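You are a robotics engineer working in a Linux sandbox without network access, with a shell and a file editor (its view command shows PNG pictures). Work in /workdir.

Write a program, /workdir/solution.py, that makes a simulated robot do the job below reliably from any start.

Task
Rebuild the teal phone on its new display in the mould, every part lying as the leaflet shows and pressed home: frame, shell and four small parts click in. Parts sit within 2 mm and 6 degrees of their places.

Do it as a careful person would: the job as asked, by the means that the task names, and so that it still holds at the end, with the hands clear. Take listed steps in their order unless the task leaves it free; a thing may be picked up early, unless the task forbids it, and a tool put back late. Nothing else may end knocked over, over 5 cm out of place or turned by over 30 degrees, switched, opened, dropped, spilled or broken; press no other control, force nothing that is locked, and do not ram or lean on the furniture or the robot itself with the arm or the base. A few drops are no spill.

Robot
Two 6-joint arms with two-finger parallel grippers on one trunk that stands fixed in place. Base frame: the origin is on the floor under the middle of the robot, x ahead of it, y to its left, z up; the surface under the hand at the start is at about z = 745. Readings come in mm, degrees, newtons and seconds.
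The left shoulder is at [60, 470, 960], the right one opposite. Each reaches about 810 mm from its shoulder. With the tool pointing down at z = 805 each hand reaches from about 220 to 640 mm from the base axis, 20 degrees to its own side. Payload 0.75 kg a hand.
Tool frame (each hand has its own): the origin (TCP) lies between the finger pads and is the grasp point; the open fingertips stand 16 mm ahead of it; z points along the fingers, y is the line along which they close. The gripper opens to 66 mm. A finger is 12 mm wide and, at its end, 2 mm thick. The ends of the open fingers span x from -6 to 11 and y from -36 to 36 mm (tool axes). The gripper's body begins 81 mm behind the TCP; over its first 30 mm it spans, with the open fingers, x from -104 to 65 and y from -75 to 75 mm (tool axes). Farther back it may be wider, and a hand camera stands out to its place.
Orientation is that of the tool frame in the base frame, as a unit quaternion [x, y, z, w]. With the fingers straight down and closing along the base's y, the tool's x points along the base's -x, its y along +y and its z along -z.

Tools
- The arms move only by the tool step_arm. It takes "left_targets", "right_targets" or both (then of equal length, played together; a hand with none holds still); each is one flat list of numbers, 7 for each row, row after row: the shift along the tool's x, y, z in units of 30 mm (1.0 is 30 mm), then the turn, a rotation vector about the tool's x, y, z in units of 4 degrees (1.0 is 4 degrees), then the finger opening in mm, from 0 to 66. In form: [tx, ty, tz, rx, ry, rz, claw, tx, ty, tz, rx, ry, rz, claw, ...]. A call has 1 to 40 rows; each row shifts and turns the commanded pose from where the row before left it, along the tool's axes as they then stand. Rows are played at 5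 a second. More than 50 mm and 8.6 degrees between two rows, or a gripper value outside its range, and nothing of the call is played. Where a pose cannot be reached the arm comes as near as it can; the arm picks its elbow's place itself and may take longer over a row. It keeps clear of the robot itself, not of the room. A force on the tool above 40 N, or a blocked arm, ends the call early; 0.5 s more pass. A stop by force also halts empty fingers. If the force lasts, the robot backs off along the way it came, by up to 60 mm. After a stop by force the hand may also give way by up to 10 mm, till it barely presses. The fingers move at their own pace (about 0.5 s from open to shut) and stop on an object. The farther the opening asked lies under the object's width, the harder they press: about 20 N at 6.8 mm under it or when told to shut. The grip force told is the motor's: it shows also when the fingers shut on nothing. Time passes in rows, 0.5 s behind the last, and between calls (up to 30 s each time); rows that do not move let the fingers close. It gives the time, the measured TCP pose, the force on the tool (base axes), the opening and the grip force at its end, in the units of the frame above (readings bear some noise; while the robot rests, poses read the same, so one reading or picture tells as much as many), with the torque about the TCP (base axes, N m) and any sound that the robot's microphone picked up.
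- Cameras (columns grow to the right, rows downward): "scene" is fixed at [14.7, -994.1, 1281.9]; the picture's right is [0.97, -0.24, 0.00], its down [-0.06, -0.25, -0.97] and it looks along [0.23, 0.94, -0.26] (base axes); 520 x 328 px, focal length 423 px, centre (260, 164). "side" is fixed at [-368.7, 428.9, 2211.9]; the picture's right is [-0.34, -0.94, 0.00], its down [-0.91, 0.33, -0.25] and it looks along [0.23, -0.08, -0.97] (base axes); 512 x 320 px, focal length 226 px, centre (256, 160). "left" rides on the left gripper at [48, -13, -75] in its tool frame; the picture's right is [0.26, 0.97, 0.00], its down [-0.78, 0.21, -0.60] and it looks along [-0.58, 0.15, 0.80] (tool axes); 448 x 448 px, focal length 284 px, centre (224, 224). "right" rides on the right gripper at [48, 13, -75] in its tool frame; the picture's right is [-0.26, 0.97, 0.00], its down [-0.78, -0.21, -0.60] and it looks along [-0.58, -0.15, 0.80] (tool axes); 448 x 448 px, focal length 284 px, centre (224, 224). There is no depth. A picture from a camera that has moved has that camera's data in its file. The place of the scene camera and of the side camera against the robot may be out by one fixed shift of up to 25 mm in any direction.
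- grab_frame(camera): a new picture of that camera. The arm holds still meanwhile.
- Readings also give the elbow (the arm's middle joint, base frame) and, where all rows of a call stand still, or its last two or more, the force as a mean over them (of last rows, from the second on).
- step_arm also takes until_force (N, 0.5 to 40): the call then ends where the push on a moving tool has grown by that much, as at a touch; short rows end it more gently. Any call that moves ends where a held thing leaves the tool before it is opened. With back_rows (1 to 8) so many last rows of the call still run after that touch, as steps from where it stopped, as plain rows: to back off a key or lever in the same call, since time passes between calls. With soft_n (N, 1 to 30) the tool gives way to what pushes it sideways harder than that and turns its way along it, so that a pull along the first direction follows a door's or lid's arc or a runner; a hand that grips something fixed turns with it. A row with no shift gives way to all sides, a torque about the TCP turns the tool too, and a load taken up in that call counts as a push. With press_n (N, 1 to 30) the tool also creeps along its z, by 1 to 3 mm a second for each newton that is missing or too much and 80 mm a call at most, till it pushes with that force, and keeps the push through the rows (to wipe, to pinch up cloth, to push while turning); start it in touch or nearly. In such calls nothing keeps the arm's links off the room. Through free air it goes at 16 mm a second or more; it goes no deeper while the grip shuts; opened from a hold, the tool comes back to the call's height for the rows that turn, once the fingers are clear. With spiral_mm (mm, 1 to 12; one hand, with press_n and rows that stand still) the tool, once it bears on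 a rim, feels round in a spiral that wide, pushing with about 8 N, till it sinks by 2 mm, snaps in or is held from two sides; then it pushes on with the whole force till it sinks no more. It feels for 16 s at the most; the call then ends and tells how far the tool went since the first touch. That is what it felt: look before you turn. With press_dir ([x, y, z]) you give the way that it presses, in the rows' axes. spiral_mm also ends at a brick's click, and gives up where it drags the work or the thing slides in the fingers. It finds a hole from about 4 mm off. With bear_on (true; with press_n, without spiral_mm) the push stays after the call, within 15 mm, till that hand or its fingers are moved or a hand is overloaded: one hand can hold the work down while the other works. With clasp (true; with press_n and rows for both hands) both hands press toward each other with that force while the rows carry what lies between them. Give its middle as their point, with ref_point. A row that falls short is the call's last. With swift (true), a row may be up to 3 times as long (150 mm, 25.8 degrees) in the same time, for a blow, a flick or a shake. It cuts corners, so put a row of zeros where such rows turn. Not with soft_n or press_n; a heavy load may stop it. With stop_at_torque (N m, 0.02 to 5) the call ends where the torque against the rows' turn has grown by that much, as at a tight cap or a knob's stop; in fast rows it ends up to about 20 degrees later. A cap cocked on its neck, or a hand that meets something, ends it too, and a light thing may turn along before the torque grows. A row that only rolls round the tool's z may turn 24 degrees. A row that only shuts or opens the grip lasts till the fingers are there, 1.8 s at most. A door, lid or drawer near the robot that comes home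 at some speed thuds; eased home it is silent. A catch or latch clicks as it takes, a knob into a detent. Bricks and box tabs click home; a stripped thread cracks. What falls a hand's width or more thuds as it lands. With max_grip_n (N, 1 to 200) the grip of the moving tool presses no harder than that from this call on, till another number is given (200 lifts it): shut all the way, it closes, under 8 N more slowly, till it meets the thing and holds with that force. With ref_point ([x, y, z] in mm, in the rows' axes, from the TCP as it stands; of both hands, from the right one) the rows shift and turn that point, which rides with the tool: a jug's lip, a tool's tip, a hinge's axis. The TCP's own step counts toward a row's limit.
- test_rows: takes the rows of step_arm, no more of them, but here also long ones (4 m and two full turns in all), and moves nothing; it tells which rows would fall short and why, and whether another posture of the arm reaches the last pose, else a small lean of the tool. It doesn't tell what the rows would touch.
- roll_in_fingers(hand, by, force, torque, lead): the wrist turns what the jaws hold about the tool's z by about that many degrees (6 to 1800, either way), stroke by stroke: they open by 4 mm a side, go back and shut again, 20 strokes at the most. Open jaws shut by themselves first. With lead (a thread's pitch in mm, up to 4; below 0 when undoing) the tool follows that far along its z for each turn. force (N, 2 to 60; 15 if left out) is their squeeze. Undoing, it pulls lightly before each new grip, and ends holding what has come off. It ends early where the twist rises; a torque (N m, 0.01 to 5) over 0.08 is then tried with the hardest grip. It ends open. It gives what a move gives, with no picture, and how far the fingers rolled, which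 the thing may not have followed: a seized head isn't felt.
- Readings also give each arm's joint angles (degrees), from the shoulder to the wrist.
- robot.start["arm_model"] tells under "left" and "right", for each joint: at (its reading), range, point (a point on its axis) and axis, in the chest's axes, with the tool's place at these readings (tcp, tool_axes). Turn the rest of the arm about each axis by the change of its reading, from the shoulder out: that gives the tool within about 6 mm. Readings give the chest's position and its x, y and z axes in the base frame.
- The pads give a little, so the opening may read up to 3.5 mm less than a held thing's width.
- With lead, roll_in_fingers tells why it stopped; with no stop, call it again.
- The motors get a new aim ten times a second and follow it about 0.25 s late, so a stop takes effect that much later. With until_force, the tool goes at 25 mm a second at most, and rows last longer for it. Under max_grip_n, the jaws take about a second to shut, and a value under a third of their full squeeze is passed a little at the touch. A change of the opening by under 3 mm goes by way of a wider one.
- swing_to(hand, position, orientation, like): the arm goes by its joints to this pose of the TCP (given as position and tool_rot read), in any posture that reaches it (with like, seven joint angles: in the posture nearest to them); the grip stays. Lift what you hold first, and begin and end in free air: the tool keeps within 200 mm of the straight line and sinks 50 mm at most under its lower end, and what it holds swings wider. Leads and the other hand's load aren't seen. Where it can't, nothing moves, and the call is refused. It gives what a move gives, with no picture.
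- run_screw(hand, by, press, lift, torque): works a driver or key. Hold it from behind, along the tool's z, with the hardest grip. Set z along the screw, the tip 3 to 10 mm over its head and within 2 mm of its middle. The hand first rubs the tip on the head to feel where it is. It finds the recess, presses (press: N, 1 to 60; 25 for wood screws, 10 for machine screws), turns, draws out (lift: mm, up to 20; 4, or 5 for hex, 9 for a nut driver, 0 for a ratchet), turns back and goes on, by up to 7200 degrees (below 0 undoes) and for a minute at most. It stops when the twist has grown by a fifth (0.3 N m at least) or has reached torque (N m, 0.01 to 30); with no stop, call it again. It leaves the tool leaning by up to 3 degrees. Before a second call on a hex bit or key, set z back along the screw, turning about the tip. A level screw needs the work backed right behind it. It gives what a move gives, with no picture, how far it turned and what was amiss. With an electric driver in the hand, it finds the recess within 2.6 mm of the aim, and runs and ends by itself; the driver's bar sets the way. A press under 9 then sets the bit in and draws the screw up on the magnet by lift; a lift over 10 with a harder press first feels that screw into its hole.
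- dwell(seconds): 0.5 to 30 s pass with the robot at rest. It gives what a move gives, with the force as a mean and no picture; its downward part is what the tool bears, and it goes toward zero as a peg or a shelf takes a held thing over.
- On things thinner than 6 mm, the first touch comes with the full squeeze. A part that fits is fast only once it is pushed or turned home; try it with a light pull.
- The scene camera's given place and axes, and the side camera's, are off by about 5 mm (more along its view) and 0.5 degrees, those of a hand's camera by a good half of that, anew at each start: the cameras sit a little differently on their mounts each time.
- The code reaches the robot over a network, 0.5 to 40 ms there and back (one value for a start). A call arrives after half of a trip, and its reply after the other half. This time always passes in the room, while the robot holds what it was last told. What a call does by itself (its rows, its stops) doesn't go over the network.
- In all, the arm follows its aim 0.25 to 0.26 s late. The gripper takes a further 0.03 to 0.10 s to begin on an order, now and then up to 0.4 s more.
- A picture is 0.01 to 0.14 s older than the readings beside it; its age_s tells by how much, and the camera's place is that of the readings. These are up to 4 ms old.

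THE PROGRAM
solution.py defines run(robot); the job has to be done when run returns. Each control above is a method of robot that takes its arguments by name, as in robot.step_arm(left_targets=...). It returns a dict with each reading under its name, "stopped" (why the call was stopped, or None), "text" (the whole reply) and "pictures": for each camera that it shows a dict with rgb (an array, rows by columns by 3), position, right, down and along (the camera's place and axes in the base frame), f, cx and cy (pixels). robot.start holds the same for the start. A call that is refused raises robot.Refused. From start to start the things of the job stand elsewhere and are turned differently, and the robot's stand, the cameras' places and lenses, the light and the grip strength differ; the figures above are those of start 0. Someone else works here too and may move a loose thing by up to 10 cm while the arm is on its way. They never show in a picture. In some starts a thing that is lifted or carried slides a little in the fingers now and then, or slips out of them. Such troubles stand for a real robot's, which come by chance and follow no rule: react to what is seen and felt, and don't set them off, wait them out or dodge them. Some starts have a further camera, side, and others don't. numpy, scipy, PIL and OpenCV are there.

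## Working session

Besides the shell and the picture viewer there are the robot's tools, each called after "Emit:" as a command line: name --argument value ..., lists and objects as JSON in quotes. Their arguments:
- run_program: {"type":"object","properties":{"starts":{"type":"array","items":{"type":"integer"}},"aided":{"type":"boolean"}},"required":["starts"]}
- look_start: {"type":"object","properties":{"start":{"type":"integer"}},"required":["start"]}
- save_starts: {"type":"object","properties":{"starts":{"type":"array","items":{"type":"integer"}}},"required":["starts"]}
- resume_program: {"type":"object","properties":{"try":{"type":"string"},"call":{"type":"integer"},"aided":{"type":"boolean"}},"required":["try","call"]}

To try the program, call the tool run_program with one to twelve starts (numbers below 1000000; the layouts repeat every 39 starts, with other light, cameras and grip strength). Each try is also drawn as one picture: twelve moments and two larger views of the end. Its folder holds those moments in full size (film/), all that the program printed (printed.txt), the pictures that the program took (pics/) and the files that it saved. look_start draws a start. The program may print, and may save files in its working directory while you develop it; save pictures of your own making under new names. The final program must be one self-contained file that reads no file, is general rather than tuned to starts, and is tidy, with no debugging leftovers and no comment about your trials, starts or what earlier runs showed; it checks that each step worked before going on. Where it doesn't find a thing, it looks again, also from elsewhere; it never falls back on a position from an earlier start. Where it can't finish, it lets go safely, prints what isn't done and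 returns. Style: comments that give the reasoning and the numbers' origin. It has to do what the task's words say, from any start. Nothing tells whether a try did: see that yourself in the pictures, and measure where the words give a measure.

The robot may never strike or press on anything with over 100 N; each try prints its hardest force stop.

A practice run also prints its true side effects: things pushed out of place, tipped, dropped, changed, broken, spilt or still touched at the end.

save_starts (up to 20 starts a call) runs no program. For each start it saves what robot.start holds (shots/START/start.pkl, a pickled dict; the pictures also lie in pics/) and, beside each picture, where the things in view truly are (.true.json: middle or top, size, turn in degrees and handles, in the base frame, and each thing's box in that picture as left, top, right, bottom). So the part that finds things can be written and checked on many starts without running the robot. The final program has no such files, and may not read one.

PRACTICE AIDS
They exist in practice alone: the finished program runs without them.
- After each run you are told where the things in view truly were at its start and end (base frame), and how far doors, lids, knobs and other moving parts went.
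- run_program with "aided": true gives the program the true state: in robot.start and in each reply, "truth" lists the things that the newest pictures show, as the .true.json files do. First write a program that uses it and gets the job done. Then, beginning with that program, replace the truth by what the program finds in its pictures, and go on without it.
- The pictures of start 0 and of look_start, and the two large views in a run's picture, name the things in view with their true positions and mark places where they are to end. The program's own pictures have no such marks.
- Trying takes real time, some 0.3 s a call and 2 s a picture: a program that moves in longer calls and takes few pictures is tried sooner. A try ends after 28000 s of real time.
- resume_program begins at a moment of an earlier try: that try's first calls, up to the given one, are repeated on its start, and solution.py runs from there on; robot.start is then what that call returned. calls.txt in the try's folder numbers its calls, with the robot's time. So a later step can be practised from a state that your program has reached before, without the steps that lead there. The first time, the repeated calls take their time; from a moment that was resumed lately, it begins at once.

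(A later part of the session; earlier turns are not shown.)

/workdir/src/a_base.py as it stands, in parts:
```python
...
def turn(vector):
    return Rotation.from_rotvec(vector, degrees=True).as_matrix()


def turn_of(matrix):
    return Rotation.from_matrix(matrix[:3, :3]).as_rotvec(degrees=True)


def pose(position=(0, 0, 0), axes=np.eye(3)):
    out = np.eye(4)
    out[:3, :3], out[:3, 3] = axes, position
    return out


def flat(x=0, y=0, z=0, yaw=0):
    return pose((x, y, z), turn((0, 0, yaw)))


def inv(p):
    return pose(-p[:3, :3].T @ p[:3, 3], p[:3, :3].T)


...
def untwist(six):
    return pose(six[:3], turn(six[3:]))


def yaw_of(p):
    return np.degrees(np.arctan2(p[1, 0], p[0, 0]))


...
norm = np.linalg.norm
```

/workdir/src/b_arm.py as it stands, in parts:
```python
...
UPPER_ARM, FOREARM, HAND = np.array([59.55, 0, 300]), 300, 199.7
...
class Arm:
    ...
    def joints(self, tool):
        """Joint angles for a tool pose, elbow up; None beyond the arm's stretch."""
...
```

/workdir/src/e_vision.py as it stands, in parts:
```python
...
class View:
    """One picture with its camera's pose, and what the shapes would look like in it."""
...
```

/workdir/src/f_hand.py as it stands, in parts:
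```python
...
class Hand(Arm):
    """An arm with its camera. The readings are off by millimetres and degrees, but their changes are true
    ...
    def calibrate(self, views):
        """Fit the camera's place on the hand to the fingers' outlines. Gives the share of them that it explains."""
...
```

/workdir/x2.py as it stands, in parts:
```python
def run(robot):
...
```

Emit:
run_program --starts '[2,26]'

```text
start 2: the program crashed; ended at 73 s after 62 calls; force stops 0; side effects: none; picture: runs/015_start2/film.png
truly, at the start (base frame, mm): small display middle [404.0, 367.0, 759.0], turned -100.0 degrees; earpiece middle [425.0, -142.0, 760.0], turned -83.0 degrees; selfie camera middle [431.0, -187.0, 760.0], turned -83.0 degrees; vibration motor middle [420.0, -96.0, 760.0], turned -83.0 degrees; main board middle [554.0, -86.0, 759.0], turned -83.0 degrees; charging board middle [560.0, -141.0, 760.0], turned -83.0 degrees; headphone jack middle [437.0, -239.0, 760.0], turned -83.0 degrees; slim battery middle [569.0, -215.0, 760.0], turned -83.0 degrees; mid frame middle [493.0, 351.0, 760.0], turned -100.0 degrees; main camera middle [475.0, -89.0, 760.0], turned -83.0 degrees; shield lid middle [482.0, -141.0, 759.0], turned -83.0 degrees; loudspeaker middle [488.0, -194.0, 760.0], turned -83.0 degrees; teal phone shell middle [581.0, 334.0, 762.0], turned -100.0 degrees; module rest middle [507.0, -164.0, 751.0], turned -83.0 degrees; display mould middle [510.0, 105.0, 758.0], turned -90.0 degrees; panel rest middle [493.0, 351.0, 751.0], turned -100.0 degrees
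truly, at the end (base frame, mm): small display middle [404.0, 367.0, 759.0], turned -100.0 degrees; earpiece middle [356.0, -248.0, 760.0], turned -82.0 degrees; selfie camera middle [363.0, -293.0, 760.0], turned -82.0 degrees; main board middle [483.0, -188.0, 759.0], turned -82.0 degrees; charging board middle [491.0, -244.0, 760.0], turned -82.0 degrees; headphone jack middle [371.0, -345.0, 760.0], turned -81.0 degrees; slim battery middle [502.0, -317.0, 760.0], turned -82.0 degrees; mid frame middle [493.0, 351.0, 760.0], turned -100.0 degrees; main camera middle [405.0, -194.0, 760.0], turned -82.0 degrees; shield lid middle [413.0, -245.0, 759.0], turned -82.0 degrees; loudspeaker middle [421.0, -299.0, 760.0], turned -82.0 degrees; teal phone shell middle [581.0, 334.0, 762.0], turned -100.0 degrees; module rest middle [438.0, -268.0, 751.0], turned -82.0 degrees; display mould middle [508.0, 104.0, 758.0], turned -90.0 degrees; red phone middle [650.0, -675.0, 785.0], turned -90.0 degrees
panels [494. 358. 745.] -93
mould [513. 111. 745.] -83
modules [ 508. -165.  745.] -87
ng: 30.2
right_finger_force: 0.8
right_joint angles: [35.1, 41.5, 0.0, 85.2, 0.4, 51.4, 32.3]
right_elbow: [258.7, -330.5, 1143.3]
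right joints allow a turn about the tool's z of: [140.0, -200.0]
chest position: [0.0, 0.1, 960.0]
chest axes: [[1.0, 0.0, 0.0002], [0.0, 1.0, 0.0], [-0.0002, 0.0, 1.0]]
modules [ 438. -270.  745.] -86
ing: 30.0
right_finger_force: 0.1
right_joint angles: [10.2, -12.6, 0.0, 125.8, 1.0, 65.6, 9.5]
right_elbow: [53.2, -474.7, 1264.4]
left joints allow a turn about the tool's z of: [210.0, -130.0]
chest position: [0.0, 0.1, 960.0]
chest axes: [[1.0, 0.0, 0.0002], [0.0, 1.0, 0.0], [-0.0002, 0.0, 1.0]]
Traceback (most recent call last):
  File "solution.py", line 696, in run
    B.locate(H,st,[goal]);print(st,B.place[st][:3,3].round(),round(yaw_of(B.place[st])))
    ~~~~~~~~^^^^^^^^^^^^^
  File "solution.py", line 649, in locate
    raise Trouble(f'the {station} was not found')
<run_path>.Trouble: the mould was not found

start 26: the program crashed; ended at 76 s after 60 calls; force stops 0; side effects: none; picture: runs/015_start26/film.png
truly, at the start (base frame, mm): small display middle [418.0, 362.0, 759.0], turned -67.0 degrees; earpiece middle [415.0, -91.0, 760.0], turned -68.0 degrees; selfie camera middle [432.0, -134.0, 760.0], turned -68.0 degrees; vibration motor middle [398.0, -49.0, 760.0], turned -68.0 degrees; main board middle [524.0, -4.0, 759.0], turned -68.0 degrees; charging board middle [545.0, -56.0, 760.0], turned -68.0 degrees; slim battery middle [573.0, -124.0, 760.0], turned -68.0 degrees; mid frame middle [500.0, 397.0, 760.0], turned -67.0 degrees; main camera middle [450.0, -28.0, 760.0], turned -68.0 degrees; shield lid middle [469.0, -76.0, 759.0], turned -68.0 degrees; loudspeaker middle [490.0, -126.0, 760.0], turned -68.0 degrees; teal phone shell middle [583.0, 433.0, 762.0], turned -67.0 degrees; camera glass middle [509.0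, -174.0, 759.0], turned -68.0 degrees; panel rest middle [500.0, 397.0, 751.0], turned -67.0 degrees; module rest middle [499.0, -92.0, 751.0], turned -68.0 degrees; display mould middle [610.0, 155.0, 758.0], turned -90.0 degrees
truly, at the end (base frame, mm): small display middle [418.0, 362.0, 759.0], turned -67.0 degrees; earpiece middle [356.0, -272.0, 760.0], turned -68.0 degrees; selfie camera middle [373.0, -315.0, 760.0], turned -68.0 degrees; main board middle [464.0, -184.0, 759.0], turned -68.0 degrees; charging board middle [486.0, -236.0, 760.0], turned -68.0 degrees; headphone jack middle [392.0, -363.0, 760.0], turned -68.0 degrees; slim battery middle [514.0, -305.0, 760.0], turned -68.0 degrees; mid frame middle [500.0, 397.0, 760.0], turned -67.0 degrees; main camera middle [390.0, -208.0, 760.0], turned -68.0 degrees; shield lid middle [410.0, -257.0, 759.0], turned -68.0 degrees; loudspeaker middle [430.0, -306.0, 760.0], turned -68.0 degrees; teal phone shell middle [583.0, 433.0, 762.0], turned -67.0 degrees; camera glass middle [450.0, -355.0, 759.0], turned -68.0 degrees; module rest middle [440.0, -272.0, 751.0], turned -68.0 degrees
panels [502. 391. 745.] -71
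mould [607. 147. 745.] -94
modules [499. -89. 745.] -66
: 29.8
right_finger_force: 0.0
right_joint angles: [40.9, 48.9, 0.0, 70.6, -1.9, 60.2, 17.3]
right_elbow: [260.3, -295.7, 1111.7]
right joints allow a turn about the tool's z of: [150.0, -190.0]
chest position: [-0.2, 0.2, 959.9]
chest axes: [[1.0, 0.0, 0.0001], [0.0, 1.0, 0.0], [-0.0001, 0.0, 1.0]]
modules [ 441. -268.  745.] -65
: 30.2
right_finger_force: 0.0
right_joint angles: [11.8, -11.9, 0.0, 125.2, -1.9, 66.5, 12.1]
right_elbow: [57.8, -472.9, 1265.2]
left joints allow a turn about the tool's z of: [200.0, -140.0]
chest position: [-0.2, 0.2, 959.9]
chest axes: [[1.0, 0.0, 0.0001], [0.0, 1.0, 0.0], [-0.0001, 0.0, 1.0]]
Traceback (most recent call last):
  File "solution.py", line 696, in run
    B.locate(H,st,[goal]);print(st,B.place[st][:3,3].round(),round(yaw_of(B.place[st])))
    ~~~~~~~~^^^^^^^^^^^^^
  File "solution.py", line 649, in locate
    raise Trouble(f'the {station} was not found')
<run_path>.Trouble: the mould was not found
```

```bash
cd /workdir; cat runs/015_start2/log.txt | cut -c1-250; cat runs/015_start26/log.txt | cut -c1-250 | grep -v sight
```

```text
2 2s TEXT ["left joints allow a turn about the tool's z of: [180.0, -160.0]"] None
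4 3s TEXT ["left joints allow a turn about the tool's z of: [180.0, -160.0]"] None
5 3s cal 0.93 [50.0 -14.5 -79.5]
7 6s TEXT ["right joints allow a turn about the tool's z of: [160.0, -180.0]"] None
9 7s TEXT ["right joints allow a turn about the tool's z of: [160.0, -180.0]"] None
10 7s cal 0.92 [47.9 13.8 -73.2]
11 9s TEXT ["left joints allow a turn about the tool's z of: [180.0, -170.0]"] None
12 9s sight panels 0.66 0.89 1279 [0.03 0.04 0.09 0.06 0.11 0.03] [-0.75 -0.68 0.32 0.04 -2.06 -0.96]
13 13s TEXT ["left joints allow a turn about the tool's z of: [170.0, -170.0]"] None
14 13s sight panels 0.66 0.93 1151 [0.03 0.03 0.07 0.05 0.08 0.02] [-0.34 -0.68 0.07 -0.25 0.04 -0.71]
15 15s TEXT ["left joints allow a turn about the tool's z of: [170.0, -170.0]"] None
16 15s sight mould 0.79 0.98 269 [0.08 0.17 0.36 0.22 0.21 0.10] [-1.65 -2.46 3.49 -0.92 0.06 1.07]
17 17s TEXT ["left joints allow a turn about the tool's z of: [170.0, -170.0]"] None
18 17s sight mould 0.72 0.95 255 [0.07 0.11 0.24 0.18 0.18 0.08] [-1.28 -1.22 -0.04 0.30 -0.13 1.22]
19 20s TEXT ["left joints allow a turn about the tool's z of: [180.0, -160.0]"] None
20 21s TEXT ["right joints allow a turn about the tool's z of: [170.0, -170.0]"] None
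21 21s sight modules 0.70 0.83 1199 [0.03 0.05 0.11 0.07 0.08 0.03] [-1.43 -1.38 1.89 1.37 0.96 -3.02]
22 24s TEXT ["right joints allow a turn about the tool's z of: [170.0, -170.0]"] None
23 24s sight modules 0.67 0.86 1202 [0.03 0.03 0.07 0.05 0.05 0.02] [-1.59 -0.81 0.51 -0.01 0.11 -3.13]
24 26s TEXT ["right joints allow a turn about the tool's z of: [170.0, -170.0]"] None
25 28s TEXT ["right joints allow a turn about the tool's z of: [140.0, -200.0]"] None
26 28s fix 0 0.91 517 [0.03 0.05 0.05 0.05 0.03 0.02] [0.71 0.92 0.36 -0.06 -0.04 0.04]
27 29s TEXT ["right joints allow a turn about the tool's z of: [140.0, -200.0]"] None
28 30s TEXT ["right joints allow a turn about the tool's z of: [140.0, -200.0]"] None
29 32s TEXT ["right joints allow a turn about the tool's z of: [140.0, -200.0]"] None
30 33s TEXT ["right joints allow a turn about the tool's z of: [140.0, -200.0]"] None
31 34s TEXT ["right joints allow a turn about the tool's z of: [140.0, -200.0]"] None
32 35s TEXT ["right joints allow a turn about the tool's z of: [140.0, -200.0]"] None
33 36s TEXT ["right joints allow a turn about the tool's z of: [140.0, -200.0]"] None
34 36s TEXT ["right joints allow a turn about the tool's z of: [140.0, -200.0]"] None
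35 37s TEXT ["right joints allow a turn about the tool's z of: [140.0, -200.0]"] None
35 37s left 0.83 [0.38 -0.18 0.83]
36 38s TEXT ["right joints allow a turn about the tool's z of: [140.0, -200.0]"] None
36 38s pressed [0.38 -0.18 0.83] [4.00 1.00 7.80] [2.13, 0.24, 9.63]
38 42s TEXT ["right joints allow a turn about the tool's z of: [150.0, -200.0]"] None
38 42s dragged [-67.6 -115.4 0.00] [-65.2 -104.6 1.38] [6.20 5.00 8.40]
41 44s TEXT ["right joints allow a turn about the tool's z of: [170.0, -180.0]"] None
42 44s sight modules 0.81 0.84 886 [0.04 0.05 0.12 0.07 0.10 0.03] [0.79 -0.89 -0.21 0.10 -0.14 -1.65]
43 47s TEXT ["right joints allow a turn about the tool's z of: [170.0, -170.0]"] None
44 47s sight modules 0.74 0.86 927 [0.03 0.03 0.08 0.06 0.07 0.02] [-1.50 -0.93 0.07 -0.05 0.06 -1.73]
45 50s TEXT ["right joints allow a turn about the tool's z of: [160.0, -180.0]"] None
46 51s TEXT ["left joints allow a turn about the tool's z of: [180.0, -160.0]"] None
47 53s TEXT ["left joints allow a turn about the tool's z of: [210.0, -130.0]"] None
48 53s fix 0 0.86 139 [0.10 0.28 0.09 0.20 0.11 0.08] [0.40 -9.32 0.09 0.40 -0.02 -0.08]
49 55s TEXT ["left joints allow a turn about the tool's z of: [210.0, -130.0]"] None
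50 56s TEXT ["left joints allow a turn about the tool's z of: [210.0, -130.0]"] None
51 57s TEXT ["left joints allow a turn about the tool's z of: [210.0, -130.0]"] None
52 58s TEXT ["left joints allow a turn about the tool's z of: [210.0, -130.0]"] None
53 60s TEXT ["left joints allow a turn about the tool's z of: [210.0, -130.0]"] None
54 60s TEXT ["left joints allow a turn about the tool's z of: [210.0, -130.0]"] None
55 61s TEXT ["left joints allow a turn about the tool's z of: [210.0, -130.0]"] None
55 61s left 1.25 [-0.32 -0.45 1.25]
56 62s TEXT ["left joints allow a turn about the tool's z of: [210.0, -130.0]"] None
56 62s pressed [1.71 -2.27 0.73] [-2.20 2.20 7.90] [-0.88, 0.43, 3.98]
58 68s TEXT ["left joints allow a turn about the tool's z of: [240.0, -100.0]"] None
58 68s dragged [-228.5 -155.9 0.00] [-208.8 -150.6 -19.2] [-1.90 10.7 3.90]
61 72s TEXT ["left joints allow a turn about the tool's z of: [170.0, -170.0]"] None
62 72s sight mould 0.40 0.97 87 [0.27 1.93 2.08 0.46 0.48 0.23] [-1.51 -0.20 -0.68 -0.96 0.42 1.20]
2 2s TEXT ["left joints allow a turn about the tool's z of: [180.0, -160.0]"] None
4 3s TEXT ["left joints allow a turn about the tool's z of: [180.0, -160.0]"] None
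5 3s cal 0.99 [48.0 -11.9 -74.4]
7 7s TEXT ["right joints allow a turn about the tool's z of: [160.0, -180.0]"] None
9 8s TEXT ["right joints allow a turn about the tool's z of: [160.0, -180.0]"] None
10 8s cal 0.92 [44.5 11.2 -71.7]
11 9s TEXT ["left joints allow a turn about the tool's z of: [180.0, -170.0]"] None
13 13s TEXT ["left joints allow a turn about the tool's z of: [170.0, -170.0]"] None
15 16s TEXT ["left joints allow a turn about the tool's z of: [170.0, -170.0]"] None
17 18s TEXT ["left joints allow a turn about the tool's z of: [170.0, -170.0]"] None
19 21s TEXT ["left joints allow a turn about the tool's z of: [180.0, -160.0]"] None
20 23s TEXT ["right joints allow a turn about the tool's z of: [170.0, -170.0]"] None
22 25s TEXT ["right joints allow a turn about the tool's z of: [170.0, -170.0]"] None
24 27s TEXT ["right joints allow a turn about the tool's z of: [170.0, -170.0]"] None
25 29s TEXT ["right joints allow a turn about the tool's z of: [160.0, -190.0]"] None
26 29s fix 0 0.96 501 [0.04 0.07 0.05 0.06 0.04 0.03] [-0.45 -1.79 0.60 -0.09 0.11 0.29]
27 31s TEXT ["right joints allow a turn about the tool's z of: [150.0, -190.0]"] None
28 32s TEXT ["right joints allow a turn about the tool's z of: [150.0, -190.0]"] None
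29 33s TEXT ["right joints allow a turn about the tool's z of: [150.0, -190.0]"] None
30 34s TEXT ["right joints allow a turn about the tool's z of: [150.0, -190.0]"] None
31 35s TEXT ["right joints allow a turn about the tool's z of: [150.0, -190.0]"] None
32 36s TEXT ["right joints allow a turn about the tool's z of: [150.0, -190.0]"] None
33 37s TEXT ["right joints allow a turn about the tool's z of: [150.0, -190.0]"] None
34 38s TEXT ["right joints allow a turn about the tool's z of: [150.0, -190.0]"] None
35 39s TEXT ["right joints allow a turn about the tool's z of: [150.0, -190.0]"] None
36 40s TEXT ["right joints allow a turn about the tool's z of: [150.0, -190.0]"] None
36 40s left 0.85 [0.89 0.05 0.85]
37 41s TEXT ["right joints allow a turn about the tool's z of: [150.0, -190.0]"] None
37 41s pressed [0.79 0.05 0.85] [6.10 4.30 8.30] [4.88, 3.29, 9.1]
39 46s TEXT ["right joints allow a turn about the tool's z of: [170.0, -170.0]"] None
39 46s dragged [-59.3 -191.3 0.00] [-58.9 -180.8 1.22] [5.90 5.80 8.10]
42 48s TEXT ["right joints allow a turn about the tool's z of: [170.0, -180.0]"] None
44 51s TEXT ["right joints allow a turn about the tool's z of: [170.0, -180.0]"] None
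46 54s TEXT ["right joints allow a turn about the tool's z of: [160.0, -180.0]"] None
47 55s TEXT ["left joints allow a turn about the tool's z of: [180.0, -160.0]"] None
48 58s TEXT ["left joints allow a turn about the tool's z of: [190.0, -150.0]"] None
49 58s fix 18 0.61 105 [0.14 0.38 0.27 0.19 0.16 0.11] [0.28 -2.02 -2.92 3.82 -3.52 2.54]
50 59s TEXT ["left joints allow a turn about the tool's z of: [200.0, -140.0]"] None
51 60s TEXT ["left joints allow a turn about the tool's z of: [200.0, -140.0]"] None
52 61s TEXT ["left joints allow a turn about the tool's z of: [200.0, -140.0]"] None
53 62s TEXT ["left joints allow a turn about the tool's z of: [200.0, -140.0]"] None
53 62s left 8.80 [2.96 0.40 8.80]
54 64s TEXT ["left joints allow a turn about the tool's z of: [200.0, -140.0]"] None
54 64s pressed [4.72 -1.54 7.31] [-9.80 5.60 6.40] [-7.15, 4.11, 4.62]
56 72s TEXT ["left joints allow a turn about the tool's z of: [130.0, -90.0]"] None
56 72s dragged [-322.2 -191.6 0.00] [-257.5 -176.5 -15.6] [5.80 11.4 13.2]
59 76s TEXT ["left joints allow a turn about the tool's z of: [180.0, -160.0]"] None
```

```bash
cd /workdir; cat kin.py | head -40; cat > t_joint.py <<'E'
from dev import *
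from scipy.optimize import least_squares
REG=pickle.load(open('reg2.pkl','rb'));pf,cams=pickle.load(open('fing.pkl','rb'))
class R:pass
def fk(A,q):
    T=pose(A.shoulder,turn((0,0,q[0]))@turn((0,q[1],0)))@pose(UPPER_ARM,turn((0,q[2],0)))@pose((0,0,FOREARM),Rotation.from_euler('ZYZ',q[3:],degrees=True).as_matrix())@flat(z=HAND)
    return T
for run,n in(('009_start29','modules'),('009_start37','modules'),('005_start12','panels')):
    s=int(run.split('start')[1]);r=R();r.start=pickle.load(open(f'shots/{s}/start.pkl','rb'))
    E=[e for e in REG if e['run']==run and e['n']==n and e['share']>.7];h=E[0]['h'];H=Hand(r,h)
    v=View(r.start['pictures'][h]);v.opening=66;H.calibrate([v])
    Q=[H.joints(pose(e['p'],Rotation.from_matrix(e['R']).as_matrix())) for e in E]
    print(run,len(E),'fk check',np.abs(fk(H,Q[0])[:3,3]-E[0]['p']).max().round(2),'q range',np.ptp(Q,axis=0).round())
    def res(x,mode):
        P=flat(x[0],x[1],745,x[2]);o=[]
        for e,q in zip(E,Q):
            T=fk(H,q);reach=norm((T[:3,3]-H.shoulder)[:2]);el=300*np.sin(np.radians(q[1]+q[2]))
            dq=np.r_[0,x[3:8]]
            if mode>0:dq=dq+np.r_[0,x[8]*(reach-450)/100,x[9]*(el-250)/100,0,0,0]
            T=fk(H,q+dq)
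            if mode>1:T=T@untwist(np.r_[x[10:13],x[13:15],0])
            seen=P@e['cam']@inv(H.mount)
            o.append(np.r_[seen[:3,3]-T[:3,3],turn_of(seen@inv(T))*3])
        return np.r_[np.ravel(o),x[3:]*.02]
    P=E[0]['P']
    for mode in(0,1,2):
        x0=np.r_[P[0,3],P[1,3],yaw_of(P),np.zeros(12)]
        f=least_squares(res,x0,args=(mode,),loss='soft_l1');rr=f.fun[:-12].reshape(-1,6)/[1,1,1,3,3,3]
        print(mode,(f.x-x0).round(2),'\n   rms',rr.std(0),'max',abs(rr).max(0))
E
python3 t_joint.py
```

```text
import numpy as np, pickle, time
from scipy.spatial.transform import Rotation as Ro
DOWN=np.array([[-1,0,0],[0,1,0],[0,0,-1.]])
def rot(ax,d): return Ro.from_rotvec(np.radians(d)*np.eye(3)['xyz'.index(ax)]).as_matrix()
def rv(R): return np.degrees(Ro.from_matrix(R).as_rotvec())
def ex(v): return Ro.from_rotvec(np.radians(v)).as_matrix()
SG={'left':-1,'right':1}
SH={'left':np.array([60,470,960.]),'right':np.array([60,-470,960.])}
UP=np.array([59.55,0,300.]);FORE=300.;HAND=199.7
def fk(h,q):
    s=SG[h]
    R=rot('z',s*q[0])@rot('y',q[1]); p=SH[h]+R@UP
    R=R@rot('y',q[2]); p=p+R[:,2]*FORE
    R=R@rot('z',s*q[3])@rot('y',q[4])@rot('z',s*q[5])
    return p+R[:,2]*HAND,R
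def ik(h,p,R):
    s=SG[h]; w=p-R[:,2]*HAND-SH[h]
    a=np.degrees(np.arctan2(w[1],w[0])); r=np.hypot(w[0],w[1]); d=np.linalg.norm(w); L=np.linalg.norm(UP); o=np.degrees(np.arctan2(UP[0],UP[2]))
    c=(d*d-L*L-FORE**2)/(2*L*FORE)
    if c>1: return None
    e=np.arccos(c); b=np.degrees(np.arctan2(r,w[2])-np.arctan2(FORE*np.sin(e),L+FORE*np.cos(e)))
    q2=b-o;q3=np.degrees(e)+o
    M=(rot('z',a)@rot('y',q2+q3)).T@R
    e=Ro.from_matrix(M).as_euler('ZYZ',degrees=True)
    return np.array([s*a,q2,q3,s*e[0],e[1],s*e[2]])
LO=np.array([-175,-104,2,-175,-105,-175]);HI=np.array([175,70,178,175,126,175])
def ok(h,p,R,m=3):
    q=ik(h,np.array(p,float),R)
    return q is not None and np.all(q>LO+m) and np.all(q<HI-m) and q[2]>22
def jac(h,q):
    p,R=fk(h,q);J=np.zeros((6,6))
    for j in range(6):
        d=q.copy();d[j]+=1e-3;P,Q=fk(h,d);J[:3,j]=(P-p)/1e-3;J[3:,j]=rv(Q@R.T)/1e-3
    return J
def fineq(h,o):
    q=np.delete(o[h+'_joint angles'],2);p,R=fk(h,q);J=jac(h,q)
    r=np.r_[np.array(o[h+'_position'])-p,rv(Ro.from_quat(o[h+'_tool_rot']).as_matrix()@R.T)]
    W=np.r_[[1/.05]*3,[1/.04]*3]
    return q+np.linalg.lstsq(np.vstack([J*W[:,None],np.eye(6)/.03]),np.r_[r*W,np.zeros(6)],rcond=None)[0]
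009_start29 52 fk check 0.0 q range [ 27.  51.  95.  34.  74. 284.]
0 [ 2.44 -4.39  0.02  0.15 -0.14 -1.4   0.14  1.89  0.    0.    0.    0.    0.    0.    0.  ] 
   rms [0.36 0.27 0.35 0.2  0.31 0.12] max [0.78 0.65 1.32 0.6  1.46 0.62]
1 [ 2.78 -4.05  0.02  0.25 -0.31 -1.39  0.21  1.88 -0.01 -0.09  0.    0.    0.    0.    0.  ] 
   rms [0.34 0.28 0.36 0.2  0.3  0.12] max [0.8  0.7  1.5  0.61 1.44 0.62]
2 [ 2.77 -4.04  0.02  0.26 -0.3  -1.39  0.17  1.88 -0.03 -0.02  0.37  0.09 -0.1  -0.02  0.1 ] 
   rms [0.18 0.18 0.35 0.18 0.3  0.12] max [0.49 0.54 1.54 0.58 1.46 0.61]
009_start37 55 fk check 0.0 q range [ 28.  53. 101.  38.  73. 284.]
0 [-12.15   7.91   1.11  -0.3    0.57   2.56   1.19  -0.31   0.     0.     0.     0.     0.     0.     0.  ] 
   rms [0.36 0.41 0.28 0.28 0.25 0.07] max [1.39 1.58 0.71 1.44 1.14 0.22]
1 [-12.06   8.     1.11  -0.29   0.52   2.56   1.21  -0.31   0.03  -0.06   0.     0.     0.     0.     0.  ] 
   rms [0.37 0.4  0.24 0.28 0.25 0.07] max [1.39 1.58 0.84 1.45 1.14 0.22]
2 [-11.9    8.16   1.1   -0.17   0.43   2.58   1.19  -0.31   0.     0.01   0.39   0.07  -0.54   0.08   0.06] 
   rms [0.24 0.27 0.25 0.28 0.25 0.06] max [1.07 1.15 0.8  1.49 1.17 0.22]
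005_start12 19 fk check 0.0 q range [ 20.  33.  61.  35.  48. 217.]
0 [-1.46 -1.86 -0.7   0.09 -0.   -0.83  0.33 -1.8   0.    0.    0.    0.    0.    0.    0.  ] 
   rms [0.23 0.2  0.23 0.11 0.1  0.05] max [0.59 0.52 0.6  0.22 0.2  0.12]
1 [-1.49 -1.86 -0.7   0.08  0.02 -0.84  0.32 -1.8  -0.06  0.07  0.    0.    0.    0.    0.  ] 
   rms [0.22 0.2  0.18 0.11 0.09 0.05] max [0.64 0.52 0.33 0.22 0.18 0.12]
2 [-1.57 -1.93 -0.69  0.    0.02 -0.78  0.36 -1.85 -0.04  0.05  0.32 -0.06  0.64  0.01  0.09] 
   rms [0.11 0.16 0.18 0.11 0.08 0.05] max [0.25 0.45 0.38 0.23 0.19 0.1 ]
```

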